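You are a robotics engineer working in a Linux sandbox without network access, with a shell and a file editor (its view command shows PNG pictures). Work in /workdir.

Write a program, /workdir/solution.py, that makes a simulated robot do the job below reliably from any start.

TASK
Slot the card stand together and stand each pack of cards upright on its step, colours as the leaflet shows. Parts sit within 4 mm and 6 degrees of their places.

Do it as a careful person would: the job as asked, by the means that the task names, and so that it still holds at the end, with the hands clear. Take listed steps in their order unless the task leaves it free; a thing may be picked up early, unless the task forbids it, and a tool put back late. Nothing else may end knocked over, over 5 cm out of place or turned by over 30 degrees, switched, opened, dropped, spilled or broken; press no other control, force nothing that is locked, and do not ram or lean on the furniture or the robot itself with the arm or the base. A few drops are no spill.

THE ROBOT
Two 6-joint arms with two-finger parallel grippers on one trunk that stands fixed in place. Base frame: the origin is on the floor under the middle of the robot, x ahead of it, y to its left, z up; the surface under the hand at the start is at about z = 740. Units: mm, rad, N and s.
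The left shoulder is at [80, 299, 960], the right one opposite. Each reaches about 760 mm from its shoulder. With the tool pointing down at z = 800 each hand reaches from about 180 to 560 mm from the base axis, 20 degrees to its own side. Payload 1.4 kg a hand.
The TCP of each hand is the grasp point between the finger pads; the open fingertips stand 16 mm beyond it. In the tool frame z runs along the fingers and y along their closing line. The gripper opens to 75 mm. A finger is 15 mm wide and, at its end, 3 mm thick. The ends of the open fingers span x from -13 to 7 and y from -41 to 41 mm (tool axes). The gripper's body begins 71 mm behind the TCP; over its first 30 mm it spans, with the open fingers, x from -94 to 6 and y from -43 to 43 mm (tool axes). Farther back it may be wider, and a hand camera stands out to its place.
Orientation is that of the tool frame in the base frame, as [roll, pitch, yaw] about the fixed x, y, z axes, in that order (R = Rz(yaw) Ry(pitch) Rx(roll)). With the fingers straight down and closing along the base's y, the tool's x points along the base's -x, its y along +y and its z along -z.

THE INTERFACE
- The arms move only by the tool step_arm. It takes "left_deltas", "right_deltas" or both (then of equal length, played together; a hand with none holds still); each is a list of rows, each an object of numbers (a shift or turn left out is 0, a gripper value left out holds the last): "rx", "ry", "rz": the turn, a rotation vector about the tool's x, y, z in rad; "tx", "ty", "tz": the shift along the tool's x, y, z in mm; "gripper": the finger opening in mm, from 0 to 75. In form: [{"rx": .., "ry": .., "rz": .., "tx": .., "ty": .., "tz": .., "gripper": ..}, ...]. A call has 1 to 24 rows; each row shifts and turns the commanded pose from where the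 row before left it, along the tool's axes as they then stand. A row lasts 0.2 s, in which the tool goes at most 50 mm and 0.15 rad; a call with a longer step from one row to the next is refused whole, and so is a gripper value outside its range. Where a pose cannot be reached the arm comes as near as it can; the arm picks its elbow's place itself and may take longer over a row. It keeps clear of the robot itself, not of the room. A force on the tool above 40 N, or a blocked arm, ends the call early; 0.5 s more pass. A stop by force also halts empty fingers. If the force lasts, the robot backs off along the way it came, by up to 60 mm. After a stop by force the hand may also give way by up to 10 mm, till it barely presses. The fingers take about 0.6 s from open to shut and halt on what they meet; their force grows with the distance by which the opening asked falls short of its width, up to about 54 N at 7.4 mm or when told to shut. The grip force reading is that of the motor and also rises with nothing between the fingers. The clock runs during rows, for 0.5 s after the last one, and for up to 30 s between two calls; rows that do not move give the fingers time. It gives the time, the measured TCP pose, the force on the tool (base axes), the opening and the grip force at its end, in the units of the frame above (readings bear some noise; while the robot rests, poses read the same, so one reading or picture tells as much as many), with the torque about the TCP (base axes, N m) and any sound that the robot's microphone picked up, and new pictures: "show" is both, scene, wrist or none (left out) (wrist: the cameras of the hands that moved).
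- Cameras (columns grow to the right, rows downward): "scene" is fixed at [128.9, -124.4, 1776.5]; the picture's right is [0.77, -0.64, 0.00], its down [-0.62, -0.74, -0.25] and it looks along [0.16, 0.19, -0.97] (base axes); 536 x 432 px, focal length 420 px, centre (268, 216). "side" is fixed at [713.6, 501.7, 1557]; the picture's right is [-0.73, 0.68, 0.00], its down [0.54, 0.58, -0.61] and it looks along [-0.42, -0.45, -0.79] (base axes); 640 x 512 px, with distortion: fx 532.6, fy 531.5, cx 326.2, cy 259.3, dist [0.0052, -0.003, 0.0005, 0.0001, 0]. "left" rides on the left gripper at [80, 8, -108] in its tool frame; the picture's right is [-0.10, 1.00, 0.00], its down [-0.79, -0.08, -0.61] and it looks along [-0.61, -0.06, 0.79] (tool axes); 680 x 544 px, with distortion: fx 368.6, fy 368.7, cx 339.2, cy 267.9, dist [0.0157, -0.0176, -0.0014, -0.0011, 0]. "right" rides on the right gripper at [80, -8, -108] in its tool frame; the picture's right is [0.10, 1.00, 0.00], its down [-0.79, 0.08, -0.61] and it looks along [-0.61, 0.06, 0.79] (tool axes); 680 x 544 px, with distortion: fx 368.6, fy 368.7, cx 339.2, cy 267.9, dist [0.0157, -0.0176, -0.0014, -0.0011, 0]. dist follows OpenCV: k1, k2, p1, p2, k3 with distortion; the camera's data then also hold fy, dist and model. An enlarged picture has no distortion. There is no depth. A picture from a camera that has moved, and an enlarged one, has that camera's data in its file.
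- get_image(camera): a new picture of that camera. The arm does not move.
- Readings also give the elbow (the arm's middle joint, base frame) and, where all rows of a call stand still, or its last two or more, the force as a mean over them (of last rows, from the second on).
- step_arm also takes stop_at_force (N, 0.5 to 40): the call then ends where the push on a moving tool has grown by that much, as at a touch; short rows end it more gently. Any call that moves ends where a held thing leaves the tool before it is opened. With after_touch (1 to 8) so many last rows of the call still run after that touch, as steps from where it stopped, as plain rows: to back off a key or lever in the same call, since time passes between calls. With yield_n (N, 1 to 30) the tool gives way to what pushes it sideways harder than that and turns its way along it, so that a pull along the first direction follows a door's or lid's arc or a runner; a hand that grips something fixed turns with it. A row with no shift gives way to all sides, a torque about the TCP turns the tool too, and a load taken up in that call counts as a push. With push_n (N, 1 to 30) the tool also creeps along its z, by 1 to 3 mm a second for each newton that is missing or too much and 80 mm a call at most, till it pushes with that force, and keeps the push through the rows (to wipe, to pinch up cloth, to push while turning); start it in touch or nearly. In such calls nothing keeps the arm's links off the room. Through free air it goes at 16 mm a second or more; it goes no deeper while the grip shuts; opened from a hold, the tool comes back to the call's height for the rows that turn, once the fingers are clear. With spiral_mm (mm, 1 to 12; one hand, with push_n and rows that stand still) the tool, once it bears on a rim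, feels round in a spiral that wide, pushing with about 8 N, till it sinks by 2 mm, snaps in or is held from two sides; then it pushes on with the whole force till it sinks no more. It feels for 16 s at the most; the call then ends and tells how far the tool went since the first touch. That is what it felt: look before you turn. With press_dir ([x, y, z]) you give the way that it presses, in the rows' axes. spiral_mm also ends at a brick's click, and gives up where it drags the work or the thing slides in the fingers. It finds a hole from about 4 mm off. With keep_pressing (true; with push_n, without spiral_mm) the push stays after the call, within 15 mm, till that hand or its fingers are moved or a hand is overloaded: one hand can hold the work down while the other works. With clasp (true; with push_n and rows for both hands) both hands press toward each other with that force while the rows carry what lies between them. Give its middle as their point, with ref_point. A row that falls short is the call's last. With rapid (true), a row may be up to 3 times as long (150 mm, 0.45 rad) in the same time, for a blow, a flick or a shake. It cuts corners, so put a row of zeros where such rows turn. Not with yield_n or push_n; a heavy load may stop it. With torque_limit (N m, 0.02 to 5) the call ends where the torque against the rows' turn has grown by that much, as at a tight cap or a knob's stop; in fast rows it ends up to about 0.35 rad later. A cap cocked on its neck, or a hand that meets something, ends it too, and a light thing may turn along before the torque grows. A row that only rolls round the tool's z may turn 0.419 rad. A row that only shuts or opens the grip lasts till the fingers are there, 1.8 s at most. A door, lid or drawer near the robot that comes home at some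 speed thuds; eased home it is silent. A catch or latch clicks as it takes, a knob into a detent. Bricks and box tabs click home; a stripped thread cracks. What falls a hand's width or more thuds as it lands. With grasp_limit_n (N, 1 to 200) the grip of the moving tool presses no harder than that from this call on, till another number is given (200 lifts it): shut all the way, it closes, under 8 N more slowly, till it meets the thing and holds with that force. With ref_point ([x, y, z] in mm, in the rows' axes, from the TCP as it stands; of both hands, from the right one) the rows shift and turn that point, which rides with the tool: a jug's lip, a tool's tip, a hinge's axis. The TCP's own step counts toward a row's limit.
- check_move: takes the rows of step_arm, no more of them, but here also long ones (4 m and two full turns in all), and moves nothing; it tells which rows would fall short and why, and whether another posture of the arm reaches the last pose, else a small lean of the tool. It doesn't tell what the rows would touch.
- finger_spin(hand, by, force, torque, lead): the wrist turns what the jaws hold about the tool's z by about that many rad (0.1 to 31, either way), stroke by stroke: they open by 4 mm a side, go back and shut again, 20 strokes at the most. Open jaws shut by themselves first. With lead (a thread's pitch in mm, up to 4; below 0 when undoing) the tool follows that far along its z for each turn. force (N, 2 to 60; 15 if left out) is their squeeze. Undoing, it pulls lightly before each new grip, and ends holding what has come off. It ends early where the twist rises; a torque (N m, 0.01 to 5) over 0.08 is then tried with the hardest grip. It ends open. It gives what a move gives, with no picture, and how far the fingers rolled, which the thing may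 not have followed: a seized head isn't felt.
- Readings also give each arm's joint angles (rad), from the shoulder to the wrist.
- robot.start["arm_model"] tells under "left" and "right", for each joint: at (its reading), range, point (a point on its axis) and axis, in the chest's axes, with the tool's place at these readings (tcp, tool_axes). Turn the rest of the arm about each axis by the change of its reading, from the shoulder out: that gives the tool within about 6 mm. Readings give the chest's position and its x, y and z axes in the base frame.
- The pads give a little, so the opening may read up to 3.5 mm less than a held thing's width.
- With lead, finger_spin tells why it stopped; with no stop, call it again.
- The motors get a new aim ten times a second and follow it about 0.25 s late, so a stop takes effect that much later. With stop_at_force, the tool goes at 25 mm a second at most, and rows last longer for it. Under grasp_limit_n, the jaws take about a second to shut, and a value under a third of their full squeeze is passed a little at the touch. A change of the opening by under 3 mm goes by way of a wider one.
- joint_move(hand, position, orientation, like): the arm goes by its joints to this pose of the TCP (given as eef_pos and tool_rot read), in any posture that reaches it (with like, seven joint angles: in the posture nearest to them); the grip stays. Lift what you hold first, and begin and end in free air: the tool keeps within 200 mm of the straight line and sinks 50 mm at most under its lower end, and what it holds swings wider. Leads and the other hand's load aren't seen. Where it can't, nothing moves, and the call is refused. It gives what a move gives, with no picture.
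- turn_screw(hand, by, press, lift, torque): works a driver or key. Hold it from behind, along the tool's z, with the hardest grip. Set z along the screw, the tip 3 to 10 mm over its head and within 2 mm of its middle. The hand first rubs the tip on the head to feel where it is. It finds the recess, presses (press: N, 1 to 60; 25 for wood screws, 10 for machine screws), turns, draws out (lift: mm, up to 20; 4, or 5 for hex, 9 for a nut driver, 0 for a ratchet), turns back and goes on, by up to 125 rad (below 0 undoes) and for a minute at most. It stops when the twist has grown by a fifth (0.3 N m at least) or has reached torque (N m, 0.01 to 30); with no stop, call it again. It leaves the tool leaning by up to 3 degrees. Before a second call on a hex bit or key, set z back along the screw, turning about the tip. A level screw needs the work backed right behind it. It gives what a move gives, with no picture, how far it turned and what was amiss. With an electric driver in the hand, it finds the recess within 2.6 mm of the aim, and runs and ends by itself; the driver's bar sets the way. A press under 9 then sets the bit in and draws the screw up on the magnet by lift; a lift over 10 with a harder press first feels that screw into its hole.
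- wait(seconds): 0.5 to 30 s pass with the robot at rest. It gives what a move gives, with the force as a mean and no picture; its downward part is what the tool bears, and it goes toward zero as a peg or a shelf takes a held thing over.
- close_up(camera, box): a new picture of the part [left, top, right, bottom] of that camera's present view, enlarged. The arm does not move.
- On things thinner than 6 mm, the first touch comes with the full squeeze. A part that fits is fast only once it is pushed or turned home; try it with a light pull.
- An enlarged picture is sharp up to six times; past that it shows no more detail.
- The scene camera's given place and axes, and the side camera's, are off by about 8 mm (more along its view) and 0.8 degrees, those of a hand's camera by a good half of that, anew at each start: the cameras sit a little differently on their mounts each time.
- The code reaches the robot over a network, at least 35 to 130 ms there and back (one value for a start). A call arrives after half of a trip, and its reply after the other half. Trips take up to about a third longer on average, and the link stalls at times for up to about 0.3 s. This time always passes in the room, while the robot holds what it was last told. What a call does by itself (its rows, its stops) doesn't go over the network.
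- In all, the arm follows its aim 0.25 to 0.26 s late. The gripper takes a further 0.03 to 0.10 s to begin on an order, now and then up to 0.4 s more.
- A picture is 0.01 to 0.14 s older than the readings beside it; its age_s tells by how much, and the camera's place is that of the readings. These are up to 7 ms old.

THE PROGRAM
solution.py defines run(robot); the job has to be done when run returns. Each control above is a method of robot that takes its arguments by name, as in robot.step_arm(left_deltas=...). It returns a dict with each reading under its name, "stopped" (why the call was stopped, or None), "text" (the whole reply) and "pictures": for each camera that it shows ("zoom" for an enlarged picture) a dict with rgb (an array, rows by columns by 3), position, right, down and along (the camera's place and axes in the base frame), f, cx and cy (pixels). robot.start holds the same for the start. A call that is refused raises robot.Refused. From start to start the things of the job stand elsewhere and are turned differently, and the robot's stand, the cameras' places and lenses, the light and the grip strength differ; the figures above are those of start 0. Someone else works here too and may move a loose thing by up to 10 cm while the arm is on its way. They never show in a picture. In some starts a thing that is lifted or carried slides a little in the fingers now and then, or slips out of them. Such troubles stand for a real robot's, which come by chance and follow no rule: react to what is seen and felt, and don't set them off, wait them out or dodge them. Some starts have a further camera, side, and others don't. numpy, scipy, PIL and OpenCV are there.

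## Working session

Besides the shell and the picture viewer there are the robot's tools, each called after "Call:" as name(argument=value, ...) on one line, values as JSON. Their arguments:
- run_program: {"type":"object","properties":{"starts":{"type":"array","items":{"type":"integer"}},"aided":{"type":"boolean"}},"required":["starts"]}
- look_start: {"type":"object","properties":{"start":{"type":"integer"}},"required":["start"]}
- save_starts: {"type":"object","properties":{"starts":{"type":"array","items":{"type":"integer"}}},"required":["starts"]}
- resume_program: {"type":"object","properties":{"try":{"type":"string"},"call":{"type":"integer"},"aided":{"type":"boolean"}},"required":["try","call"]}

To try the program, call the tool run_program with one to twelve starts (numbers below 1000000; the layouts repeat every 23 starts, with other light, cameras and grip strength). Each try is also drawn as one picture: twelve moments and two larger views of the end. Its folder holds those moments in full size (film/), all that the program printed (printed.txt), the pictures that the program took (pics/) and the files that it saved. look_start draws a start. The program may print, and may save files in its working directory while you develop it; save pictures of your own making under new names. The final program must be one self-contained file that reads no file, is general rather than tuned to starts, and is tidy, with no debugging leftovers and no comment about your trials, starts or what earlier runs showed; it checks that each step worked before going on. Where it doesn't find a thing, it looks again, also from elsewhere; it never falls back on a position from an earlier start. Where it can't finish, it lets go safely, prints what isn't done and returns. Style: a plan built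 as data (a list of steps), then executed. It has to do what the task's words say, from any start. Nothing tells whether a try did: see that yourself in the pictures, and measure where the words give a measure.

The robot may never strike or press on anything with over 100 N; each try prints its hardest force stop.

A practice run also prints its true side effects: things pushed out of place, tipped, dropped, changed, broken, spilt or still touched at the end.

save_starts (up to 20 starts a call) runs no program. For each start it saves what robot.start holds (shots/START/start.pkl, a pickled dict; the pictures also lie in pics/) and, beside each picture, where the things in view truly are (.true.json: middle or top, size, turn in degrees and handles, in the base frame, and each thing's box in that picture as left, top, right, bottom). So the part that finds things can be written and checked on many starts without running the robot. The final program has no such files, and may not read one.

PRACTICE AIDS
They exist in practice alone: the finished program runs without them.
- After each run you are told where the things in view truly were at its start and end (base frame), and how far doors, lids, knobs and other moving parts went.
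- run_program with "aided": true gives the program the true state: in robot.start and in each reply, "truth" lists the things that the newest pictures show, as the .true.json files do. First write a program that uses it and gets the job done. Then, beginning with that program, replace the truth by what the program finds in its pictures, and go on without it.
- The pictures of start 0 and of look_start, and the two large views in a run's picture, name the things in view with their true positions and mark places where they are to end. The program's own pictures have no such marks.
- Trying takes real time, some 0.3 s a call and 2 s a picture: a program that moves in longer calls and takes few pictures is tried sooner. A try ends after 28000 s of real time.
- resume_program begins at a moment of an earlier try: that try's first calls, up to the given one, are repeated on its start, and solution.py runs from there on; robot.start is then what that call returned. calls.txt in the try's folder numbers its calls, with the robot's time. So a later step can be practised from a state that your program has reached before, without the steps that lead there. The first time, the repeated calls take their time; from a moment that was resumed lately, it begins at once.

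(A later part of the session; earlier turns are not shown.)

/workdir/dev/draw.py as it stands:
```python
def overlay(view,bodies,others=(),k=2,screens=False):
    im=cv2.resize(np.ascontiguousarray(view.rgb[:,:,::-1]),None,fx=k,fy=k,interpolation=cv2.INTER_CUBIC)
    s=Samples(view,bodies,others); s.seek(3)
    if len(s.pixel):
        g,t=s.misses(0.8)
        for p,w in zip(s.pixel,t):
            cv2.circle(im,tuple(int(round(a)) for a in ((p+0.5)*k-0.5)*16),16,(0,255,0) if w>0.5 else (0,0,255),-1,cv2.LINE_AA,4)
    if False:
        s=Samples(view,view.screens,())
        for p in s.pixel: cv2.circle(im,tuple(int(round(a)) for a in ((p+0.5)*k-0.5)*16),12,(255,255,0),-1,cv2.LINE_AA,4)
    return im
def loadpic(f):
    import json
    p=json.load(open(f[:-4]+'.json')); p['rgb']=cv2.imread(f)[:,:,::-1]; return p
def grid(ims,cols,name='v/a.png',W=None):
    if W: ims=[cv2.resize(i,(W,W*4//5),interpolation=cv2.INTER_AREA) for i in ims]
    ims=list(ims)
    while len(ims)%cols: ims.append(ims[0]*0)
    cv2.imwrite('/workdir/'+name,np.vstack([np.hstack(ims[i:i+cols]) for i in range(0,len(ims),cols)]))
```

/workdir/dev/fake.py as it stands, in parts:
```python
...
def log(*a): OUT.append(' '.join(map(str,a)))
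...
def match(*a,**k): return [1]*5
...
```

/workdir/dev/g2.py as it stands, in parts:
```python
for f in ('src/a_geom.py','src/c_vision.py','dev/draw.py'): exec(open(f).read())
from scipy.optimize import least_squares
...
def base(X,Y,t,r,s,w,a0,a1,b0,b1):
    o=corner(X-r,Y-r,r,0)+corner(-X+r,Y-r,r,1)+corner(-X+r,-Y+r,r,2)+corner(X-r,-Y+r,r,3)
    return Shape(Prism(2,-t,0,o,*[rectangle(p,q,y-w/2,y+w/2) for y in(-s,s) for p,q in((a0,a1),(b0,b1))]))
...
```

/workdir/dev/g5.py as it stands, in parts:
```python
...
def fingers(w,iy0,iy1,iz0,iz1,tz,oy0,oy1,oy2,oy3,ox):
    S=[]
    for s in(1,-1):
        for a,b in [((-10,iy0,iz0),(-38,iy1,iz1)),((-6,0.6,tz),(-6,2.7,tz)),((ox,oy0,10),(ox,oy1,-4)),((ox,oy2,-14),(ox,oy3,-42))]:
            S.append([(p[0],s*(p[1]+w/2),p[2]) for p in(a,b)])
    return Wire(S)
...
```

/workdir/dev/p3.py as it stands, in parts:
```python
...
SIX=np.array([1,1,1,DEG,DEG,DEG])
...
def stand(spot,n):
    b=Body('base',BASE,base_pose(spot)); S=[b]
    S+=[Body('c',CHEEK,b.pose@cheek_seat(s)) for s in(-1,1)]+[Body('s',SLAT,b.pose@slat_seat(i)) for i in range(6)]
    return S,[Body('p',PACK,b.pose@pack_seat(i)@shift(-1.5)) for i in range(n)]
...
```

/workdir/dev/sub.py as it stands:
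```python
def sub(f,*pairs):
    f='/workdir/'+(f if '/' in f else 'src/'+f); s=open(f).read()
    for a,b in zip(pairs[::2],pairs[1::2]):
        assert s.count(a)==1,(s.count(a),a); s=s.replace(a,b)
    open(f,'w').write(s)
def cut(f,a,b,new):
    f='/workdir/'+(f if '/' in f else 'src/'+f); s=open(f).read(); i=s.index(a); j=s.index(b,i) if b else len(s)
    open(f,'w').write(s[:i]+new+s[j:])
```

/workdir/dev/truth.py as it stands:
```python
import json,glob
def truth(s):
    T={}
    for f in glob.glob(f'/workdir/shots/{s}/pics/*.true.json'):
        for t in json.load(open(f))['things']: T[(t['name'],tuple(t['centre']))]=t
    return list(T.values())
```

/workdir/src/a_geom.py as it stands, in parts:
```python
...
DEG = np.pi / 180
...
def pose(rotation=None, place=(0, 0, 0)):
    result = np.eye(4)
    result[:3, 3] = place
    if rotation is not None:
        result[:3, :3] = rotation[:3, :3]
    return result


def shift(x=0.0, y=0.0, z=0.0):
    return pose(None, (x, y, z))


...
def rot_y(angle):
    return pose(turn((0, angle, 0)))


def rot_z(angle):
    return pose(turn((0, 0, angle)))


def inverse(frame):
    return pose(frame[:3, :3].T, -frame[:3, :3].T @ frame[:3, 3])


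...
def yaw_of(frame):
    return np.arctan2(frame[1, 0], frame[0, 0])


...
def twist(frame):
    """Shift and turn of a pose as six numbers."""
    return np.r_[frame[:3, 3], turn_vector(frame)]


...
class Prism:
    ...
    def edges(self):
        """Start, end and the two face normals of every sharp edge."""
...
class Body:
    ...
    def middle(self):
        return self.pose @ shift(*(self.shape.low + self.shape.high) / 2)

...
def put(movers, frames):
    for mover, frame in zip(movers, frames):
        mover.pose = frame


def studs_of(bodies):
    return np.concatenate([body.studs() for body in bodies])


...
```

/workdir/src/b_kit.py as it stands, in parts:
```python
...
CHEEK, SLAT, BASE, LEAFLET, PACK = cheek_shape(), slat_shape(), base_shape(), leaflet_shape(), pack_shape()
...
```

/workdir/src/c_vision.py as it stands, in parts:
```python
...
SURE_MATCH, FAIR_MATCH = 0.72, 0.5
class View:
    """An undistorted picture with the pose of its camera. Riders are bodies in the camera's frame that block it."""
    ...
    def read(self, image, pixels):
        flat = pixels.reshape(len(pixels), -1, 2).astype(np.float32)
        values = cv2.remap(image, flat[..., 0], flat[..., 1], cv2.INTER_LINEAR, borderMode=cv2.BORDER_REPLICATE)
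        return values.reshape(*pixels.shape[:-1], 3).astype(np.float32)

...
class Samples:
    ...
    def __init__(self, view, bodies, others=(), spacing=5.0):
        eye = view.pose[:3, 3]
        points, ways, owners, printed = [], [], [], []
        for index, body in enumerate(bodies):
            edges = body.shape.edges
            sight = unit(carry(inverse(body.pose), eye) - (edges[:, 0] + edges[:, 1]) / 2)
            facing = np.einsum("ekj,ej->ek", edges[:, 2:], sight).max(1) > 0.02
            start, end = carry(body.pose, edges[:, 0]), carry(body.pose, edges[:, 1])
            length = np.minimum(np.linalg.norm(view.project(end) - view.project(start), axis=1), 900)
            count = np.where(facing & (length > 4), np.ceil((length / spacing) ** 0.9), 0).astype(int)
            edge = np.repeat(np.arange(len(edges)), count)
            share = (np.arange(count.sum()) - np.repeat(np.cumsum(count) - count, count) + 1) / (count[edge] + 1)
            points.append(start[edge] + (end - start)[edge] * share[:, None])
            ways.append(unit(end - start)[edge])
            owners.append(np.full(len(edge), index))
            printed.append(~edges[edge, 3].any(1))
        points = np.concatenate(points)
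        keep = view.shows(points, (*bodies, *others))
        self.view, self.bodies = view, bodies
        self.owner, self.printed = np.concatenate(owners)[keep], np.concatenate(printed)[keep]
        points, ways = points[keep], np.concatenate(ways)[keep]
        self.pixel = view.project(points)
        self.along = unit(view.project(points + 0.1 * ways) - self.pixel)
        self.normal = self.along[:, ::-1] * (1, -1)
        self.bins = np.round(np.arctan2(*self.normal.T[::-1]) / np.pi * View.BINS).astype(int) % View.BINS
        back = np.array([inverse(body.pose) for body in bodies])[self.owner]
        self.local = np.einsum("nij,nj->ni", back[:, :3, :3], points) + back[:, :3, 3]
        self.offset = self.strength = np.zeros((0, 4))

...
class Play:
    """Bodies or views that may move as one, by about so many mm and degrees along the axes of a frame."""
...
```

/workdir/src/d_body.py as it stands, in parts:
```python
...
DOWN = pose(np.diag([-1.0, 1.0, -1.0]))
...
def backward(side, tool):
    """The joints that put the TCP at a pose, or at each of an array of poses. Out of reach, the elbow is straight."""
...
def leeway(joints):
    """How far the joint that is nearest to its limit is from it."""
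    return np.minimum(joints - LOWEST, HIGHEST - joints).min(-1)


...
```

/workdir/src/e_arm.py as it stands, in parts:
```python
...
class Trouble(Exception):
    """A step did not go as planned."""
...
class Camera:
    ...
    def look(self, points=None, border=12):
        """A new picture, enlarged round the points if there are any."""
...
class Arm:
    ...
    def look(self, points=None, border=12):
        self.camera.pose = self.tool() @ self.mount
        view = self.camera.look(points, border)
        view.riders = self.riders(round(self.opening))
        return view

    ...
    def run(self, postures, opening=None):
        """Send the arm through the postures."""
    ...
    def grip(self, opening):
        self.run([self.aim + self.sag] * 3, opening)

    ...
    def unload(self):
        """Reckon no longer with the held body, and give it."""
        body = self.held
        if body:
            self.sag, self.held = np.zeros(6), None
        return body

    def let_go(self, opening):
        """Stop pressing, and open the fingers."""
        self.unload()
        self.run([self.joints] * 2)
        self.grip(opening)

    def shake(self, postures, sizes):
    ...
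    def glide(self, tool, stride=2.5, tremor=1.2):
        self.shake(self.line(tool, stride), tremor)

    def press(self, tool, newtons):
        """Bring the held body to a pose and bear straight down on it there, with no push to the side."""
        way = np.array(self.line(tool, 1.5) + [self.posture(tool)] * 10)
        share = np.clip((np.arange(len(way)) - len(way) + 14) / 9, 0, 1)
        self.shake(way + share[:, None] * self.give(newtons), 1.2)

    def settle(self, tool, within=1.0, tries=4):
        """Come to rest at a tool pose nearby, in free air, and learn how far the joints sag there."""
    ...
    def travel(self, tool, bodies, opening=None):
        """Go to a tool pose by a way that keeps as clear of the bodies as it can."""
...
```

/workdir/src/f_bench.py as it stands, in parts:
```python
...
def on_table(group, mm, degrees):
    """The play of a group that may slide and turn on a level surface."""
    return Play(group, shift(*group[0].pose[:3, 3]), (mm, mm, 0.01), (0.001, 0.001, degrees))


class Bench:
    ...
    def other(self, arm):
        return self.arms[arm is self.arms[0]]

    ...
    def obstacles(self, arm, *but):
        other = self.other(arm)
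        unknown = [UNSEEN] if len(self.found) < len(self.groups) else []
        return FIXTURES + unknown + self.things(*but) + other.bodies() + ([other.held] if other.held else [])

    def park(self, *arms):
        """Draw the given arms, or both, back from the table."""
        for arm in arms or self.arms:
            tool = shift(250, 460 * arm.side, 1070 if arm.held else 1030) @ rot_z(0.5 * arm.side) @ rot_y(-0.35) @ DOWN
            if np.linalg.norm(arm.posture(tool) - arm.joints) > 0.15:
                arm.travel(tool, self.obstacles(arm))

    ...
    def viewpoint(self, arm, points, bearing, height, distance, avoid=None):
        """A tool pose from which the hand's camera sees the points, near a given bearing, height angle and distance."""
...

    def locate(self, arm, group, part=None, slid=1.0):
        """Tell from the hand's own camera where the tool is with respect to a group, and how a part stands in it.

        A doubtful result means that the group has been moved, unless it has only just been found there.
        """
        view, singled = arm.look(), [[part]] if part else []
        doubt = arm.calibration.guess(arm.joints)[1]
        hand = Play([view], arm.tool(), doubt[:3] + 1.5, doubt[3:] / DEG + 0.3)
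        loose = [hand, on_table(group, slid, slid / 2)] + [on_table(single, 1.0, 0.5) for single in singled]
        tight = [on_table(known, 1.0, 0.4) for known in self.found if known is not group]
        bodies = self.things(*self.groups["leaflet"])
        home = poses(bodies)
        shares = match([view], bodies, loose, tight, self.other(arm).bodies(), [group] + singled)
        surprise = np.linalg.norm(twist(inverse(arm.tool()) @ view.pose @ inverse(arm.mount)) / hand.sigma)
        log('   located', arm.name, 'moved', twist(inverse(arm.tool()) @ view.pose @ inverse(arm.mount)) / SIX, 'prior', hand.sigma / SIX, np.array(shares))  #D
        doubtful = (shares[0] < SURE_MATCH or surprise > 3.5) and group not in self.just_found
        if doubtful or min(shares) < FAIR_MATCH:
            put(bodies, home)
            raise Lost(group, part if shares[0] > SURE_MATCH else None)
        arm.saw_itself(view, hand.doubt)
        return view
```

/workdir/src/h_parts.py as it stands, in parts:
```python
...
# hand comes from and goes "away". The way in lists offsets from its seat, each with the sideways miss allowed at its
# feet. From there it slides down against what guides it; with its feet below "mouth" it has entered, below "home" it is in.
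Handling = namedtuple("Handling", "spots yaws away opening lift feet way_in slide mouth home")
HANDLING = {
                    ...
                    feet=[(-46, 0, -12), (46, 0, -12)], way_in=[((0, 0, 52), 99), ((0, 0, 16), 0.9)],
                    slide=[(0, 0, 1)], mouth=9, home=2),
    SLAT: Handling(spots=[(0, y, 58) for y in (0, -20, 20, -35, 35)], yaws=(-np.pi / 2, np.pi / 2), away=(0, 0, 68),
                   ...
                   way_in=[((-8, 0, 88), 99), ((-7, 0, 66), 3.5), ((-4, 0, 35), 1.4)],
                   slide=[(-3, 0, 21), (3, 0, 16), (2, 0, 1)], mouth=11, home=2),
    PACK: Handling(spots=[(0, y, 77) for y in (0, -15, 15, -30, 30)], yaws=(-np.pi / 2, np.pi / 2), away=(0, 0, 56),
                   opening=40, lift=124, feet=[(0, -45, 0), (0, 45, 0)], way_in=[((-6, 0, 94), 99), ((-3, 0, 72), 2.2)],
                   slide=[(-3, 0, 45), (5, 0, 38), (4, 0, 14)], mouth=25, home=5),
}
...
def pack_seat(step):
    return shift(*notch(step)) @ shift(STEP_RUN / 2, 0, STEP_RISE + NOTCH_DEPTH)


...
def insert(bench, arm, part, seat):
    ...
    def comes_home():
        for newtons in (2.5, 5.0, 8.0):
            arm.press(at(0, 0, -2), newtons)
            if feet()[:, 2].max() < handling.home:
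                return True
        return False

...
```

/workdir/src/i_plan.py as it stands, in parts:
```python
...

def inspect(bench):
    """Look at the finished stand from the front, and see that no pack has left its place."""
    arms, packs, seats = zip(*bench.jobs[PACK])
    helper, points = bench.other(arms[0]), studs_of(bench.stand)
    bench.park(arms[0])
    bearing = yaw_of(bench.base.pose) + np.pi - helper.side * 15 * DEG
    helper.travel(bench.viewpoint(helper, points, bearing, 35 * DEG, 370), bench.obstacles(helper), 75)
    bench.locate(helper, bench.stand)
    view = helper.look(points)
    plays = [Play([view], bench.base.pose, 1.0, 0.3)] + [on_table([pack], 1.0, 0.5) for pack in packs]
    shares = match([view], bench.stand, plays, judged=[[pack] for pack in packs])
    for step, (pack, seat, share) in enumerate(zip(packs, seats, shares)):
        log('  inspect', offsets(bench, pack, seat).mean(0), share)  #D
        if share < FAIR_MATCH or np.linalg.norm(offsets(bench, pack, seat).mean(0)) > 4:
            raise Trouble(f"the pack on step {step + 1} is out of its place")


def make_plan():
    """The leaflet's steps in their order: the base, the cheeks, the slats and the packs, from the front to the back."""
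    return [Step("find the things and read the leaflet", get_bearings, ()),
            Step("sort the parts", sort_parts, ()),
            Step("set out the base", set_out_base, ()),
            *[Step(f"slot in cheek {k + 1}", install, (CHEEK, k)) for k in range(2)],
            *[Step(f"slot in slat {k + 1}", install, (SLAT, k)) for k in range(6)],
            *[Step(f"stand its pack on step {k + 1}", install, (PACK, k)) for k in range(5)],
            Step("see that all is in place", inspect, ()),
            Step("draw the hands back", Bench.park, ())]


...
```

```bash
cd /workdir && cat dev/lib.py dev/p4.py; grep -h inspect runs/017_start{46,48,50,54}/log.txt | cut -c1-120; ls runs/017_start50/pics | tail -8; tail -5 runs/017_start50/calls.txt | cut -c1-200
```

```text
import glob,pickle,sys,time
for f in sorted(glob.glob('/workdir/src/*.py'))+['/workdir/dev/draw.py','/workdir/dev/truth.py']: exec(compile(open(f).read(),f,'exec'))
np.set_printoptions(precision=2,suppress=True,linewidth=170)
def start(s): return pickle.load(open(f'/workdir/shots/{s}/start.pkl','rb'))
def tool(d,h): return pose(Rotation.from_euler('xyz',d[h+'_tool_rot']).as_matrix(),d[h+'_eef_pos'])
def wire(v,bodies,k=1,im=None,col=(0,255,255)):
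    if im is None: im=cv2.resize(np.ascontiguousarray(v.rgb[:,:,::-1]),None,fx=k,fy=k,interpolation=cv2.INTER_CUBIC)
    for b in bodies:
        for p in b.shape.prisms:
            for e in p.edges():
                P=carry(b.pose,e[:2])
                if carry(inverse(v.pose),P)[:,2].min()<5: continue
                a,c=((v.project(P)+.5)*k-.5)*16
                cv2.line(im,tuple(int(x) for x in a),tuple(int(x) for x in c),col,1,cv2.LINE_AA,4)
    return im
def true_groups(s):
    G=kit()
    for k,n in(('slat tray','slat tray'),('pack tray','card pack tray'),('stand','card stand base')):
        t=[t for t in truth(s) if t['name']==n][0]
        for b in G[k]: b.pose=shift(*t['centre'][:2])@rot_z((t['yaw']+90)*DEG)@b.pose
    m=(G['slat tray'][0].pose+G['pack tray'][0].pose)[:2,3]/2
    G['leaflet'][0].pose=shift(m[0]+190,m[1])@G['leaflet'][0].pose
    return G
def explain(bench,arm,part,seat):
    h=HANDLING[part.shape]; obstacles=FIXTURES+bench.things(part)
    print('part',part.pose[:3,3],round(yaw_of(part.pose)/DEG),'seat',seat[:3,3])
    way_in=np.array([seat]+[seat@shift(*o) for o,_ in h.way_in])
    for yaw in h.yaws:
      for tilt in range(0,66,10):
        g=shift(*h.spots[0])@rot_z(yaw)@DOWN@rot_y(-tilt*DEG)
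        q=[arm.posture(f@g) for f in way_in[:2]]; q=min(q,key=leeway)
        if leeway(q)<-0.3: continue
        wo=way_at_tray(arm,part,g); qo=min([arm.posture(t) for t in wo],key=leeway)
        fr=arm.room(wo,obstacles,h.opening); k=fr.argmin(); who=min(obstacles,key=lambda b:arm.room(wo[k],[b],h.opening)).name
        print(round(yaw,1),tilt,'seat %.2f'%leeway(q),q,'tray %.2f'%leeway(qo),qo,'free',fr.round(),who,arm.room(way_in@g,obstacles,loosened(part)).round())
import sys
__name__='x'
exec(open('dev/p3.py').read())
ims=[]
for f,n,z in(('401_zoom',0,94),('444_zoom',1,72),('479_zoom',2,94),('483_zoom',2,72),('485_zoom',2,72),('493_zoom',2,72),('495_zoom',2,72),('523_zoom',2,0),('544_zoom',3,72),('556_zoom',3,0),('578_zoom',4,72),('589_zoom',4,0)):
    v=View(loadpic(f'runs/016_start19/pics/{f}.png')); S,P=stand((397,1.5,-0.01),n)
    seat=S[0].pose@pack_seat(n); p=Body('p',PACK,seat@shift(-4*(z>0),0,z))
    match([v],S+P+[p],[Play([v],v.pose,10,3),Play([p],p.pose,4,1)])
    R=[]
    for k in range(4):
        p.pose=seat@shift(-4*(z>0),0,z)@shift(*RANDOM.normal(size=3)*3)
        a=match([v],S+P+[p],[Play([v],p.pose,2,.7),Play([p],p.middle(),(2,2,4),1)],[Play([q],q.pose,(.7,1.5,.01),(.001,.3,.3)) for q in P],judged=[S+P,[p]])
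        R.append(np.r_[twist(inverse(seat)@p.pose)/SIX,a])
    print(f,np.mean(R,0),np.std(R,0),[ (inverse(S[0].pose@pack_seat(i))@q.pose)[:2,3].round(1) for i,q in enumerate(P)])
    if f in('485_zoom','523_zoom'): ims.append(overlay(v,S+P+[p],k=1.5))
grid(ims,2)
[505 1165s 968s]   inspect [-1.63 -1.22  0.  ] 0.9112426035502958
[505 1165s 968s]   inspect [-2.36 -1.59  0.  ] 0.9455782312925171
[505 1165s 968s]   inspect [-2.45 -0.38  0.  ] 0.9507042253521126
[505 1165s 968s]   inspect [-2.78 -1.69 -0.  ] 0.9512195121951219
[505 1165s 968s]   inspect [-3.99  0.93 -0.  ] 0.9552238805970149
[508 1167s 971s]   inspect [-1.85 -1.12  0.  ] 0.8922155688622755
[508 1167s 971s]   inspect [-2.63 -1.69  0.  ] 0.9714285714285714
[508 1167s 971s]   inspect [-2.83 -0.36  0.  ] 0.9574468085106383
[508 1167s 971s]   inspect [-3.28 -1.64 -0.  ] 0.9512195121951219
[508 1167s 971s]   inspect [-4.59  0.95 -0.  ] 0.9398496240601504
[511 1169s 974s]   inspect [-1.93 -1.05  0.  ] 0.9112426035502958
[511 1169s 974s]   inspect [-2.74 -1.65  0.  ] 0.9642857142857143
[511 1169s 974s]   inspect [-2.92 -0.33  0.  ] 0.9577464788732394
[511 1169s 974s]   inspect [-3.46 -1.56 -0.  ] 0.9512195121951219
[511 1169s 974s]   inspect [-4.85  1.04 -0.  ] 0.9328358208955224
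[514 1171s 976s]   inspect [-1.96 -1.02  0.  ] 0.9235294117647059
[514 1171s 976s]   inspect [-2.75 -1.55  0.  ] 0.9785714285714285
[514 1171s 976s]   inspect [-2.95 -0.31  0.  ] 0.958041958041958
[514 1171s 976s]   inspect [-3.51 -1.54 -0.  ] 0.9512195121951219
[514 1171s 976s]   inspect [-4.92  1.09 -0.  ] 0.9402985074626866
[517 1173s 979s]   inspect [-1.97 -1.02  0.  ] 0.9117647058823529
[517 1173s 979s]   inspect [-2.78 -1.6   0.  ] 0.9574468085106383
[517 1173s 979s]   inspect [-2.99 -0.28  0.  ] 0.958041958041958
[517 1173s 979s]   inspect [-3.52 -1.53 -0.  ] 0.9512195121951219
[517 1173s 979s]   inspect [-4.95  1.1  -0.  ] 0.9481481481481482
[520 1175s 982s]   inspect [-2.01 -0.97  0.  ] 0.9117647058823529
[520 1175s 982s]   inspect [-2.82 -1.58  0.  ] 0.9787234042553191
[520 1175s 982s]   inspect [-3.01 -0.27  0.  ] 0.958041958041958
[520 1175s 982s]   inspect [-3.55 -1.51 -0.  ] 0.9516129032258065
[520 1175s 982s]   inspect [-4.99  1.08 -0.  ] 0.9407407407407408
[510 1172s 974s]   inspect [-0.43 -0.07  0.  ] 0.9880952380952381
[510 1172s 974s]   inspect [-2.61 -1.2   0.  ] 0.9926470588235294
[510 1172s 974s]   inspect [-2.87  0.34  0.  ] 1.0
[510 1172s 974s]   inspect [-2.66  0.28 -0.  ] 0.9710144927536232
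[510 1172s 974s]   inspect [-4.32 -0.97 -0.  ] 0.9523809523809523
[513 1174s 977s]   inspect [-0.59 -0.04  0.  ] 0.9881656804733728
[513 1174s 977s]   inspect [-2.84 -1.14  0.  ] 0.9856115107913669
[513 1174s 977s]   inspect [-3.23  0.39  0.  ] 0.986013986013986
[513 1174s 977s]   inspect [-3.16  0.36 -0.  ] 0.9568345323741008
[513 1174s 977s]   inspect [-5.1  -0.81 -0.  ] 0.96
[516 1176s 979s]   inspect [-0.64  0.02  0.  ] 0.9883040935672515
[516 1176s 979s]   inspect [-2.92 -1.1   0.  ] 0.9784172661870504
[516 1176s 979s]   inspect [-3.31  0.45  0.  ] 0.965034965034965
[516 1176s 979s]   inspect [-3.28  0.36 -0.  ] 0.9712230215827338
[516 1176s 979s]   inspect [-5.29 -0.73 -0.  ] 0.9603174603174603
[519 1178s 982s]   inspect [-0.63  0.03  0.  ] 0.9883040935672515
[519 1178s 982s]   inspect [-2.92 -1.09  0.  ] 0.9787234042553191
[519 1178s 982s]   inspect [-3.33  0.47  0.  ] 0.9652777777777778
[519 1178s 982s]   inspect [-3.3  0.4 -0. ] 0.9858156028368794
[519 1178s 982s]   inspect [-5.34 -0.75 -0.  ] 0.9448818897637795
[522 1180s 984s]   inspect [-0.64  0.06  0.  ] 0.9883040935672515
[522 1180s 984s]   inspect [-2.93 -1.06  0.  ] 0.9716312056737588
[522 1180s 984s]   inspect [-3.34  0.5   0.  ] 0.9652777777777778
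[522 1180s 984s]   inspect [-3.35  0.46 -0.  ] 0.9716312056737588
[522 1180s 984s]   inspect [-5.4 -0.7 -0. ] 0.952755905511811
[525 1182s 987s]   inspect [-0.64  0.04  0.  ] 0.9883040935672515
[525 1182s 987s]   inspect [-2.93 -1.06  0.  ] 0.9714285714285714
[525 1182s 987s]   inspect [-3.35  0.49  0.  ] 0.9583333333333334
[525 1182s 987s]   inspect [-3.36  0.37 -0.  ] 0.9857142857142858
[525 1182s 987s]   inspect [-5.42 -0.71 -0.  ] 0.952755905511811
[491 1123s 958s]   inspect [-1.46 -0.53  0.  ] 0.8994082840236687
[491 1123s 958s]   inspect [-2.77 -1.77  0.  ] 0.9849624060150376
[491 1123s 958s]   inspect [-10.35   0.5   -0.  ] 0.5958904109589042
[494 1126s 963s]   inspect [-1.62 -0.61  0.  ] 0.9161676646706587
[494 1126s 963s]   inspect [-3.03 -2.07  0.  ] 0.967741935483871
[494 1126s 963s]   inspect [-13.64   1.46  -0.  ] 0.6758620689655173
[497 1128s 967s]   inspect [-1.66 -0.57  0.  ] 0.9161676646706587
[497 1128s 967s]   inspect [-3.1  -2.05  0.  ] 0.956989247311828
[497 1128s 967s]   inspect [-13.77   1.57  -0.  ] 0.6713286713286714
[500 1131s 970s]   inspect [-1.64 -0.59  0.  ] 0.9161676646706587
[500 1131s 970s]   inspect [-3.1  -1.96  0.  ] 0.956989247311828
[500 1131s 970s]   inspect [-13.77   1.69  -0.  ] 0.684931506849315
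[503 1133s 974s]   inspect [-1.68 -0.55  0.  ] 0.9053254437869822
[503 1133s 974s]   inspect [-3.15 -1.94  0.  ] 0.956989247311828
[503 1133s 974s]   inspect [-13.77   1.69  -0.  ] 0.6917808219178082
[506 1136s 977s]   inspect [-1.7  -0.49  0.  ] 0.9171597633136095
[506 1136s 977s]   inspect [-3.18 -1.91  0.  ] 0.978494623655914
[506 1136s 977s]   inspect [-13.83   1.62  -0.  ] 0.6711409395973155
[482 1108s 911s]   inspect [-0.63 -1.46  0.  ] 0.9640718562874252
[482 1108s 911s]   inspect [-0.3  -2.22  0.  ] 0.9383561643835616
[482 1108s 911s]   inspect [-0.05  0.38  0.  ] 0.9790209790209791
[482 1108s 911s]   inspect [-0.71 -0.74 -0.  ] 0.983739837398374
[482 1108s 911s]   inspect [-1.01  1.06 -0.  ] 0.9185185185185185
558_left.json
558_left.png
559_zoom.json
559_zoom.png
561_left.json
561_left.png
562_zoom.json
562_zoom.png
503 1134.2 s close_up
504 1136.1 s step_arm
505 1136.2 s get_image
506 1136.6 s close_up
507 1141.3 s step_arm
```

```bash
cd /workdir && cp -r src src_v3 && cat dev/p3.py | head -30 && python3 - <<'E'
exec(open('dev/sub.py').read())
sub('c_vision.py','''            facing = np.einsum("ekj,ej->ek", edges[:, 2:], sight).max(1) > 0.02
''','''            flat = ~edges[:, 3].any(1)
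            facing = np.einsum("ekj,ej->ek", edges[:, 2:], sight).max(1) > np.where(flat, 0.3, 0.02)
''','printed.append(~edges[edge, 3].any(1))','printed.append(flat[edge])')
E
for s in 46 48 50 54 56 59 66; do echo $s $(ls runs/017_start$s/pics | grep png | tail -16 | tr '\n' ' '); grep "hold moved" runs/017_start$s/log.txt | tail -1 | sed 's/.*base//'; done
```

```text
exec(open('dev/lib.py').read())
SIX=np.array([1,1,1,DEG,DEG,DEG])
def shot(*a): pass
def stand(spot,n):
    b=Body('base',BASE,base_pose(spot)); S=[b]
    S+=[Body('c',CHEEK,b.pose@cheek_seat(s)) for s in(-1,1)]+[Body('s',SLAT,b.pose@slat_seat(i)) for i in range(6)]
    return S,[Body('p',PACK,b.pose@pack_seat(i)@shift(-1.5)) for i in range(n)]
if __name__=='__main__':
  ims=[]
  for f,n in(('401_zoom',0),('444_zoom',1),('544_zoom',3),('578_zoom',4)):
    v=View(loadpic(f'runs/016_start19/pics/{f}.png')); S,P=stand((397,1.5,-0.01),n)
    p=Body('p',PACK,S[0].pose@pack_seat(n)@shift(-4,0,72 if n else 94))
    a=match([v],S+P+[p],[Play([v],v.pose,10,3),Play([p],p.pose,4,1)])
    for _ in range(2): c=fit([v],S+P+[p],[Play([v],p.pose,5,2),Play([p],p.pose,5,2)]+[on_table([q],1,.5) for q in P])
    print(a,c[p],twist(inverse(S[0].pose@pack_seat(n))@p.pose)/SIX)
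    ys,zs=np.meshgrid(np.arange(70,-70,-0.2),np.arange(96,-6,-0.2))
    px=v.project(carry(p.pose,np.stack([ys*0-6,ys,zs],-1)))
    im=v.read(v.rgb,px); ims.append(im[:,:,::-1].astype(np.uint8))
    g=im.mean(2)
    pr=g[150:400].mean(0); pz=np.r_[g[:,100:200].T,g[:,500:600].T].mean(0)
    def peak(pr,ax,lo,hi):
        r=pr[10:-10]*2-pr[:-20]-pr[20:]; ax=ax[10:-10]; m=(ax>lo)&(ax<hi); return round(ax[m][r[m].argmax()],1)
    print(' border y',peak(pr,ys[0],55,61.5),peak(pr,ys[0],-61.5,-55),'z',peak(pz,zs[:,0],2,9),peak(pz,zs[:,0],81,88))
  grid(ims,2)
46 544_zoom.png 548_zoom.png 553_zoom.png 557_zoom.png 560_left.png 561_zoom.png 563_left.png 564_zoom.png 566_left.png 567_zoom.png 569_left.png 570_zoom.png 572_left.png 573_zoom.png 575_left.png 576_zoom.png
 [357.31  53.51] 0.28
48 553_zoom.png 555_zoom.png 559_zoom.png 564_zoom.png 567_left.png 568_zoom.png 570_left.png 571_zoom.png 573_left.png 574_zoom.png 576_left.png 577_zoom.png 579_left.png 580_zoom.png 582_left.png 583_zoom.png
 [355.8   27.85] 0.54
50 533_zoom.png 535_zoom.png 539_zoom.png 543_zoom.png 546_left.png 547_zoom.png 549_left.png 550_zoom.png 552_left.png 553_zoom.png 555_left.png 556_zoom.png 558_left.png 559_zoom.png 561_left.png 562_zoom.png
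 [391.78 -15.61] 1.06
54 486_zoom.png 490_zoom.png 494_zoom.png 497_zoom.png 501_zoom.png 503_right.png 507_right.png 515_left.png 517_zoom.png 520_zoom.png 524_zoom.png 528_zoom.png 530_zoom.png 534_zoom.png 537_left.png 538_zoom.png
 [403.86 -16.96] 0.54
56 526_zoom.png 529_zoom.png 533_zoom.png 535_zoom.png 539_zoom.png 541_right.png 544_right.png 554_left.png 556_zoom.png 559_zoom.png 561_zoom.png 565_zoom.png 567_zoom.png 571_zoom.png 574_left.png 575_zoom.png
 [409.31 -89.7 ] 0.63
59 554_zoom.png 559_zoom.png 563_zoom.png 567_zoom.png 571_zoom.png 575_zoom.png 577_right.png 580_right.png 589_left.png 591_zoom.png 596_zoom.png 600_zoom.png 602_zoom.png 606_zoom.png 609_left.png 610_zoom.png
 [416.2  -76.15] 0.98
66 525_left.png 527_zoom.png 531_zoom.png 535_zoom.png 537_zoom.png 541_zoom.png 543_right.png 546_right.png 555_left.png 557_zoom.png 561_zoom.png 565_zoom.png 567_zoom.png 571_zoom.png 574_left.png 575_zoom.png
 [359.05 -15.16] 0.94
```

```bash
cd /workdir && cat > dev/p5.py <<'E'
__name__='x'
exec(open('dev/p3.py').read())
np.set_printoptions(precision=1,linewidth=200)
ims=[]
for s,fs,spot in((46,(557,561),(357.3,53.5,.28)),(48,(564,568),(355.8,27.85,.54)),(50,(543,547),(391.8,-15.6,1.06)),(54,(534,538),(403.9,-17,.54)),(56,(571,575),(409.3,-89.7,.63)),(59,(606,610),(416.2,-76.15,.98)),(66,(571,575),(359,-15.2,.94))):
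  for f in fs:
    v=View(loadpic(f'runs/017_start{s}/pics/{f}_zoom.png')); S,P=stand((*spot[:2],spot[2]*DEG),5)
    a=match([v],S+P,[Play([v],v.pose,10,3)]); a=match([v],S+P,[Play([v],S[0].pose,10,3)])
    seats=[S[0].pose@pack_seat(i) for i in range(5)]
    put(P,seats)
    plays=[Play([v],S[0].pose,2.0,0.5)]+[Play([p],t@shift(z=15),(0.7,1.5,.01),(.001,5,.5)) for p,t in zip(P,seats)]
    sh=match([v],S+P,plays,judged=[[p] for p in P])
    T=np.array([twist(inverse(t)@p.middle())/SIX for p,t in zip(P,seats)])
    print(s,f,np.round(a,2)*100,'x',T[:,0],'y',T[:,1],'lean',T[:,4],np.round(sh,2)*100)
    if s==50: ims.append(overlay(v,S+P,k=1.5))
grid(ims,2)
E
python3 dev/p5.py
```

```text
46 557 [73.] x [-1.1 -1.4 -1.1 -0.7 -0.9] y [-1.7 -2.4 -1.3 -2.6 -0.3] lean [-0.4 -0.6 -0.7 -0.8 -1.2] [97. 94. 98. 99. 98.]
46 561 [84.] x [-1.2 -1.4 -1.5 -1.7 -2.2] y [-1.3 -1.7 -0.4 -1.7  0.7] lean [-1.2 -1.9 -2.  -2.3 -2.9] [89. 93. 96. 95. 99.]
48 564 [62.] x [ 0.2 -1.7 -1.3 -0.4 -1.3] y [-0.5 -1.2  0.1 -0.3 -1.8] lean [-0.3 -0.1 -0.4 -0.5 -0.9] [100.  96.  98. 100. 100.]
48 568 [84.] x [-0.3 -1.3 -1.5 -1.4 -2.2] y [-0.1 -1.3  0.2  0.1 -1.2] lean [-0.4 -1.9 -2.1 -2.1 -2.9] [ 99.  99. 100.  97.  99.]
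50 543 [63.] x [-0.5 -1.4 -4.9 -1.2 -0.7] y [-1.3 -2.5 -0.4 -1.3 -1. ] lean [-0.2 -0.3 -7.3  0.2 -0. ] [91. 85. 87. 98. 94.]
50 547 [80.] x [-1.3 -1.7 -4.9 -1.4 -1.5] y [-0.6 -1.8 -0.1 -1.6 -0.7] lean [-0.7 -2.  -8.3 -2.  -1.9] [88. 98. 94. 96. 99.]
54 534 [81.] x [-1.6 -1.7 -1.2 -1.1 -0.2] y [-0.8 -1.6  0.8 -1.  -0.2] lean [-1.4 -0.9 -1.  -1.2 -1.2] [100.  99. 100.  99.  99.]
54 538 [87.] x [-0.6 -0.2  0.1 -0.3 -0.6] y [-1.4 -1.9  0.5 -0.6  1.2] lean [ 0.1 -0.1 -0.2 -0.8 -1.2] [97. 94. 98. 99. 92.]
56 571 [70.] x [-1.1 -1.2 -1.8 -0.3 -0.9] y [-1.7  0.8  0.3  0.3 -0. ] lean [-0.7 -0.5 -0.9 -0.9 -1.3] [100.  95.  97.  99. 100.]
56 575 [92.] x [-1.5 -1.1 -1.6 -0.8 -1.6] y [-1.4  0.5  0.2  0.2  0.3] lean [-0.8 -1.4 -2.1 -1.7 -2.2] [95. 97. 96. 92. 99.]
59 606 [73.] x [-0.4 -1.2 -1.  -0.7 -1. ] y [ 0.1 -0.8 -1.5  0.5 -1.2] lean [-0.5  0.  -0.4 -0.5 -1. ] [100.  96.  95.  97.  95.]
59 610 [89.] x [-0.9 -0.6 -0.9 -1.1 -2. ] y [-0.1 -1.3 -1.6  0.8 -0.1] lean [-0.3 -1.2 -1.5 -1.8 -2.7] [91. 94. 98. 98. 90.]
66 571 [76.] x [-0.5 -0.2 -1.2 -0.5  0.3] y [-2.3 -2.3 -1.  -0.7 -1.2] lean [-0.3  0.1 -0.4 -0.  -0.2] [100. 100.  98.  99.  96.]
66 575 [94.] x [-1.3 -0.9 -1.8 -1.4 -1.1] y [-0.9 -1.1 -0.3 -0.4 -0.8] lean [-0.6 -0.9 -2.  -1.8 -1.6] [100.  99.  99.  99. 100.]
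```

View /workdir/v/a.png

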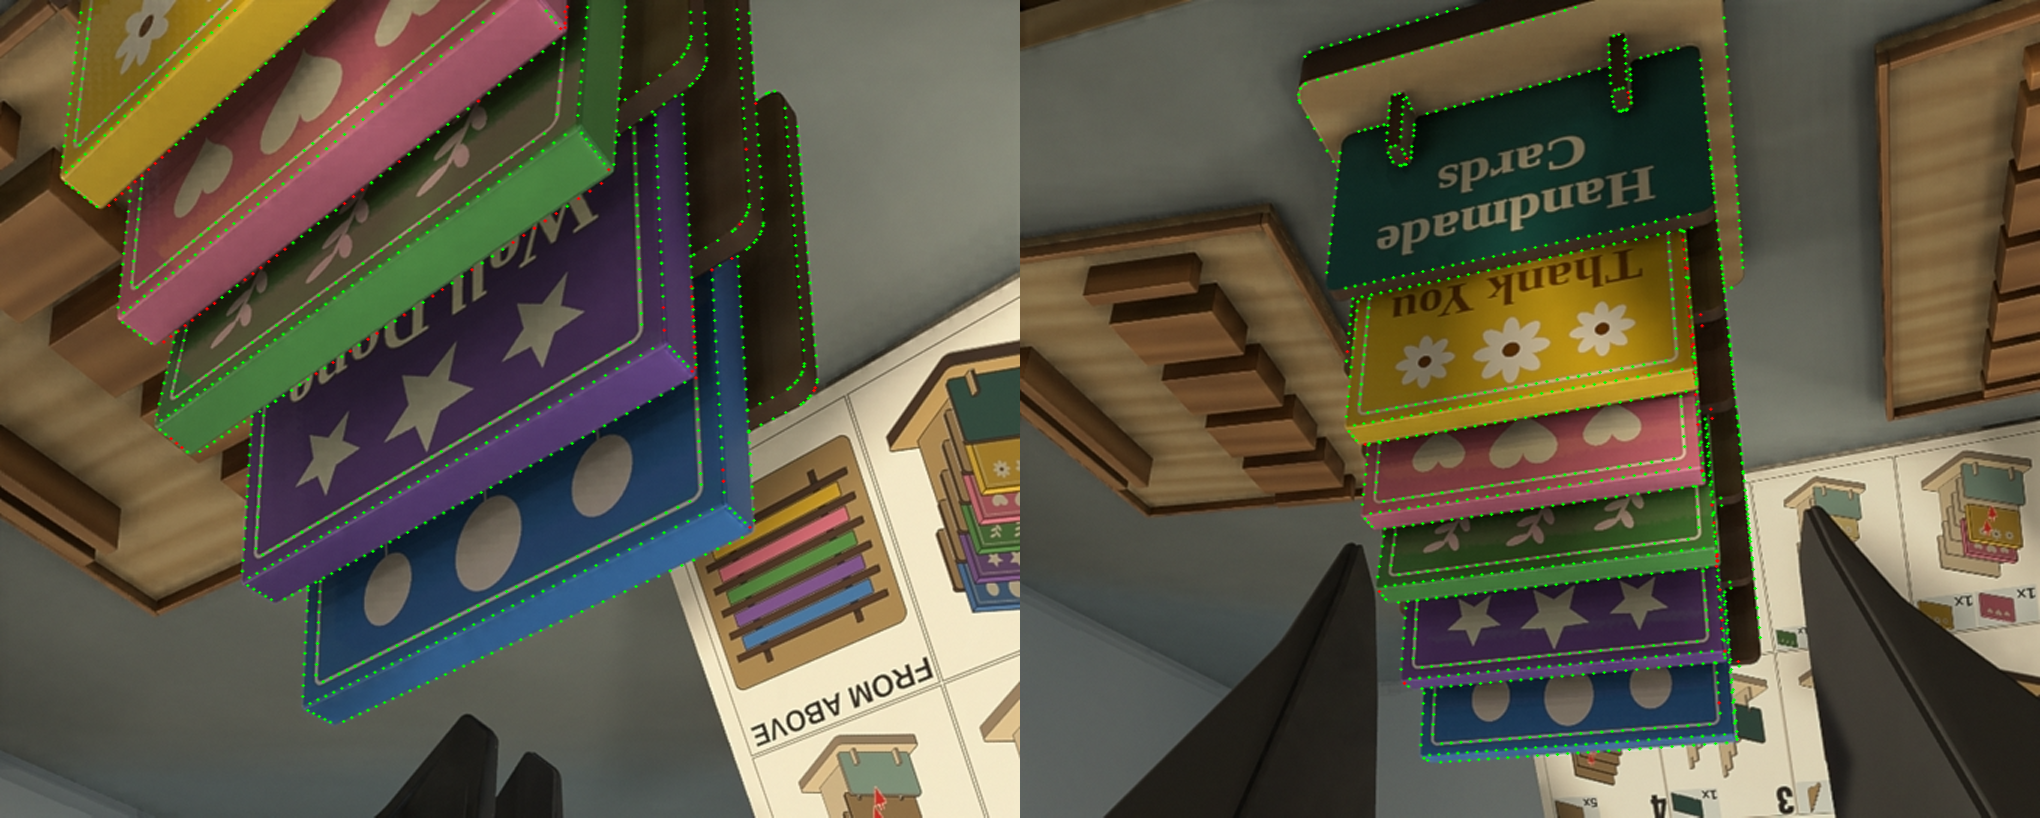

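```bash
cd /workdir && python3 - <<'E'
exec(open('dev/sub.py').read())
sub('e_arm.py','''        """Stop pressing, and open the fingers."""
        self.unload()
        self.run([self.joints] * 2)
        self.grip(opening)
''','''        """Stop pressing, and open the fingers by stages, so that they do not spring open."""
        self.unload()
        self.run([self.joints] * 2)
        for stage in self.opening + np.array([-4, -0.5, 3]):
            if 3 < stage < opening - 3:
                self.grip(stage)
        self.grip(opening)
''')
sub('h_parts.py','''# feet. From there it slides down against what guides it; with its feet below "mouth" it has entered, below "home" it is in.
Handling = namedtuple("Handling", "spots yaws away opening lift feet way_in slide mouth home")''',
'''# feet. From there it slides down against what guides it, and is pressed toward a last offset. With its feet below
# "mouth" it has entered, below "home" it is in.
Handling = namedtuple("Handling", "spots yaws away opening lift feet way_in slide pressed mouth home")''',
'slide=[(0, 0, 1)], mouth','slide=[(0, 0, 1)], pressed=(0, 0, -2), mouth',
'(2, 0, 1)], mouth','(2, 0, 1)], pressed=(0, 0, -2), mouth',
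'(4, 0, 14)], mouth','(4, 0, 14)], pressed=(1.5, 0, -2), mouth',
'(0, y, 77)','(0, y, 75)',
'arm.press(at(0, 0, -2), newtons)','arm.press(at(*handling.pressed), newtons)')
cut('i_plan.py','def inspect(bench):','def make_plan','''def look_at_packs(bench, arm):
    """Look at the finished stand from the front. Gives each pack's shift and turn from its place."""
    _, packs, seats = zip(*bench.jobs[PACK])
    points, bearing = studs_of(bench.stand), yaw_of(bench.base.pose) + np.pi - arm.side * 40 * DEG
    arm.travel(bench.viewpoint(arm, points, bearing, 32 * DEG, 370), bench.obstacles(arm), 75)
    put(packs, bench.base.pose @ np.array(seats))
    places = [pack.middle() for pack in packs]
    leans = [Play([pack], pack.pose @ shift(z=15), (0.7, 1.5, 0.01), (0.001, 5, 0.5)) for pack in packs]
    bench.locate(arm, bench.stand, plays=leans)
    view = arm.look(points)
    put(packs, bench.base.pose @ np.array(seats))
    shares = match([view], bench.stand, [Play([view], bench.base.pose, 1.0, 0.3), *leans], judged=list(zip(packs)))
    log('  inspect', np.array(shares), '\\n', np.array([twist(inverse(place) @ pack.middle()) / SIX for place, pack in zip(places, packs)]))  #D
    if min(shares) < FAIR_MATCH:
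        raise Trouble(f"no pack is seen standing on step {np.argmin(shares) + 1}")
    return np.array([twist(inverse(place) @ pack.middle()) for place, pack in zip(places, packs)])


def right_pack(bench, arm, step):
    """Push a pack that has tipped forward upright again, with the shut fingertips."""
    def at(x, z, hand):
        return bench.base.pose @ pack_seat(step) @ shift(x, 0, z) @ hand

    hands = np.array([rot_z(-arm.side * yaw * DEG) @ rot_y(-tilt * DEG) @ DOWN @ shift(z=-16)
                      for yaw, tilt in product((0, 15, 30), (45, 55))])
    hand = hands[np.argmax(np.minimum(leeway(backward(arm.side, at(-45, 110, hands))), 0.3))]
    arm.travel(at(-45, 110, hand), bench.obstacles(arm), 0)
    bench.locate(arm, bench.stand)
    arm.settle(at(-34, 79, hand), within=2.5)
    arm.glide(at(-12, 79, hand), 1.0)
    arm.glide(at(-45, 110, hand))


def inspect(bench):
    """See that every pack stands upright in its place, and right any that has tipped."""
    helper = bench.other(bench.jobs[PACK][0][0])
    bench.park(bench.other(helper))
    for _ in range(6):
        errors = look_at_packs(bench, helper)
        if errors[:, 4].min() > -4.5 * DEG:
            break
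        right_pack(bench, helper, errors[:, 4].argmin())
    wrong = np.any(np.linalg.norm(errors.reshape(-1, 2, 3), axis=2) > (4, 6 * DEG), 1)
    if wrong.any():
        raise Trouble(f"the pack on step {wrong.argmax() + 1} is out of its place")


''')
sub('f_bench.py','def locate(self, arm, group, part=None, slid=1.0):','def locate(self, arm, group, part=None, slid=1.0, plays=()):',
'loose = [hand, on_table(group, slid, slid / 2)] + [','loose = [hand, on_table(group, slid, slid / 2), *plays] + [')
E
cat dev/all.sh; cat dev/shares.py; ls dev
```

```text
(OMP_NUM_THREADS=1 python3 dev/fake.py 0 1 2 3 4 5 6 7 8 9 10 11 > v/f1.txt & OMP_NUM_THREADS=1 python3 dev/fake.py 12 13 14 15 16 17 18 19 20 21 22 > v/f2.txt; wait; cat v/f1.txt v/f2.txt | cut -c1-220)
import sys,glob,re,numpy as np,collections
def nums(l,k=1): return np.array([float(x) for x in re.findall(r'\[([^\]]*)\]',l)[k].split()])
A=collections.defaultdict(list); U=[]
for r in sys.argv[1:]:
  for d in glob.glob('/workdir/runs/%s*/log.txt'%r):
    L=[l for l in open(d) if l.startswith('[')]; st='bear'
    for a,b in zip(L,L[1:]):
        if 'STEP' in a: st=[k for k in('base','cheek','slat','pack','') if k in a][0]
        if ' shot ' in a:
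            k='locate' if 'located' in b else 'watch' if 'hold' in b or 'watch' in b else 'other'
            A[st,k].append(nums(a).max())
            if k=='locate': U.append(np.linalg.norm(nums(b)/nums(b,2)))
for k,v in sorted(A.items()): print(k,len(v),np.percentile(v,[0,2,10,50]).round(2))
print('surprise',np.percentile(U,[50,90,99,100]).round(2))
all.sh
build.py
dbg.py
draw.py
f1.pkl
f1.py
f1b.py
f2.py
fake.py
g1.py
g2.py
g3.py
g4.py
g5.py
k.py
lib.py
ls.py
mem.py
mont.py
ov.py
p1.py
p2.py
p3.py
p4.py
p5.py
rep.py
shares.py
slides.py
sub.py
t1.py
t2.py
t3.py
t4.py
t5.py
truth.py
x1.py
x2.py
x3.py
x4.py
x5.py
x_base.py
y1.py
zs.py
```

```bash
cd /workdir && python3 - <<'E'
exec(open('dev/sub.py').read())
sub('f_bench.py','def locate(self, arm, group, part=None, slid=1.0, plays=()):','def locate(self, arm, group, part=None, slid=1.0):',
'loose = [hand, on_table(group, slid, slid / 2), *plays] + [','loose = [hand, on_table(group, slid, slid / 2)] + [')
cut('i_plan.py','def look_at_packs','def right_pack','''def look_at_packs(bench, arm):
    """Look at the finished stand from the front. Gives each pack's shift and turn from its place."""
    _, packs, seats = zip(*bench.jobs[PACK])
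    points, bearing = studs_of(bench.stand), yaw_of(bench.base.pose) + np.pi - arm.side * 40 * DEG
    arm.travel(bench.viewpoint(arm, points, bearing, 32 * DEG, 370), bench.obstacles(arm), 75)
    put(packs, bench.base.pose @ np.array(seats))
    bench.locate(arm, bench.stand)
    view, places = arm.look(points), [pack.middle() for pack in packs]
    leans = [Play([pack], pack.pose @ shift(z=15), (0.7, 1.5, 0.01), (0.001, 5, 0.5)) for pack in packs]
    shares = match([view], bench.stand, [Play([view], bench.base.pose, 2.0, 0.5), *leans], judged=list(zip(packs)))
    log('  inspect', np.array(shares), '\\n', np.array([twist(inverse(place) @ pack.middle()) / SIX for place, pack in zip(places, packs)]))  #D
    if min(shares) < FAIR_MATCH:
        raise Trouble(f"no pack is seen standing on step {np.argmin(shares) + 1}")
    return np.array([twist(inverse(place) @ pack.middle()) for place, pack in zip(places, packs)])


''')
E
python3 dev/shares.py 017; grep -h "located" runs/017*/log.txt | sed 's/.*\[\([^]]*\)\]$/\1/' | sort -n | head -24 | tr '\n' ';'; echo;  grep -h "located" runs/017*/log.txt | sed 's/.*\[\([^]]*\)\]$/\1/' | awk 'NF>1{print $2}' | sort -n | head -20 | tr '\n' ' '; cat dev/fake.py
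```

```text
('', 'locate') 54 [0.84 0.85 0.87 0.93]
('', 'other') 78 [0.6  0.66 0.72 0.89]
('base', 'locate') 58 [0.02 0.79 0.91 0.94]
('base', 'other') 1 [0.88 0.88 0.88 0.88]
('cheek', 'locate') 48 [0.75 0.8  0.83 0.9 ]
('cheek', 'watch') 115 [0.86 0.87 0.88 0.93]
('pack', 'locate') 127 [0.43 0.46 0.7  0.82]
('pack', 'other') 18 [0.38 0.38 0.38 0.57]
('pack', 'watch') 231 [0.57 0.67 0.76 0.87]
('slat', 'locate') 144 [0.71 0.77 0.79 0.88]
('slat', 'watch') 337 [0.7  0.76 0.82 0.93]
surprise [0.64 1.16 2.04 3.21]
0.02;0.43;0.45;0.45;0.47;0.47;0.67 1.  ;0.69 0.5 ;0.71 0.54;0.72 0.88;0.72 0.96;0.73;0.73 1.  ;0.73 1.  ;0.73 1.  ;0.74;0.74 1.  ;0.74 1.  ;0.75 0.58;0.75 0.8 ;0.75 0.88;0.76 0.71;0.77 0.86;0.77 0.9 ;
0.5 0.54 0.58 0.65 0.66 0.67 0.69 0.7 0.71 0.71 0.72 0.75 0.77 0.77 0.77 0.77 0.78 0.78 0.78 0.78 # kinematic dry run of planning on all layouts, no vision
exec(open('dev/lib.py').read())
SIX=np.array([1,1,1,DEG,DEG,DEG]); OUT=[]
def log(*a): OUT.append(' '.join(map(str,a)))
class Fake:
    def __init__(s,n):
        s.start=start(n); s.st=dict(s.start); s.T={h:forward(sd,backward(sd,tool(s.start,h))) for h,sd in(('left',1),('right',-1))}; s.rows=0
    def step_arm(s,**kw):
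        for h in s.T:
            for r in kw.get(h+'_deltas',[]):
                s.T[h]=s.T[h]@untwist(np.array([r[k] for k in("tx", "ty", "tz", "rx", "ry", "rz")])); s.rows+=1
                if 'gripper' in r: s.st[h+'_grip_width']=r['gripper'] or s.thick
            s.st[h+'_eef_pos']=s.T[h][:3,3]; s.st[h+'_tool_rot']=Rotation.from_matrix(s.T[h][:3,:3]).as_euler('xyz')
        return dict(s.st,stopped=None,text='')
Bench.locate=lambda *a,**k:None
def watch(bench,arm,part,seat,*a,**k):
    seat=bench.base.pose@seat
    if arm.held and (inverse(seat)@part.pose)[2,3]<0: arm.glide(seat@inverse(arm.hold))
    feet=np.array(HANDLING[part.shape].feet); return carry(inverse(seat)@part.pose,feet)-feet
import traceback
Arm.look=lambda s,*a:Body('v',None)
def match(*a,**k): return [1]*5
for n in map(int,sys.argv[1:]) if sys.argv[1:] else range(23):
    R=Fake(n); B=Bench(R); [put(B.groups[k],poses(g)) for k,g in true_groups(n).items()]; OUT.clear(); t0=time.time()
    for a in B.arms: B.park(a)
    for _ in B.lookouts(): pass
    B.park(); B.found=list(B.groups.values())
    B.stripes=np.eye(5)[[2,4,0,1,3]]; B.colour_of=lambda p:np.eye(5)[B.groups['pack tray'].index(p)-2] if p.shape is PACK else [B.groups['slat tray'].index(p)]
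    try:
        for st in make_plan()[1:]:
            log('STEP',st.words); R.thick=36 if not st.arguments else min(st.arguments[0].high-st.arguments[0].low)
            st.action(B,*st.arguments)
        for a in B.arms: B.park(a)
    except Trouble as e: print('  FAIL',st.words,e,[l.split(' in ')[-1] for l in traceback.format_exc().splitlines() if ', in ' in l][1:])
    g=[eval(l.split('grasp ')[1].split(' slack')[0]) for l in OUT if l.startswith('  grasp')]
    print(n,'%ds'%(time.time()-t0),'rows',R.rows,'basemoves',sum('base grip' in l for l in OUT),' '.join('%d/%d'%(a[0][0],a[2]) for a in g),'min slack/reach/free',[min(float(l.split()[k]) for l in OUT if l.startswith('  grasp')) for k in(-7,-5,-1)],'cost',max(float(l.split()[-3]) for l in OUT if l.startswith('  grasp')),'maxchecks',max(int(l.split('checks ')[1].split()[0]) for l in OUT if 'checks' in l),flush=True)
    open('v/fake.txt','w').write('\n'.join(OUT))
```

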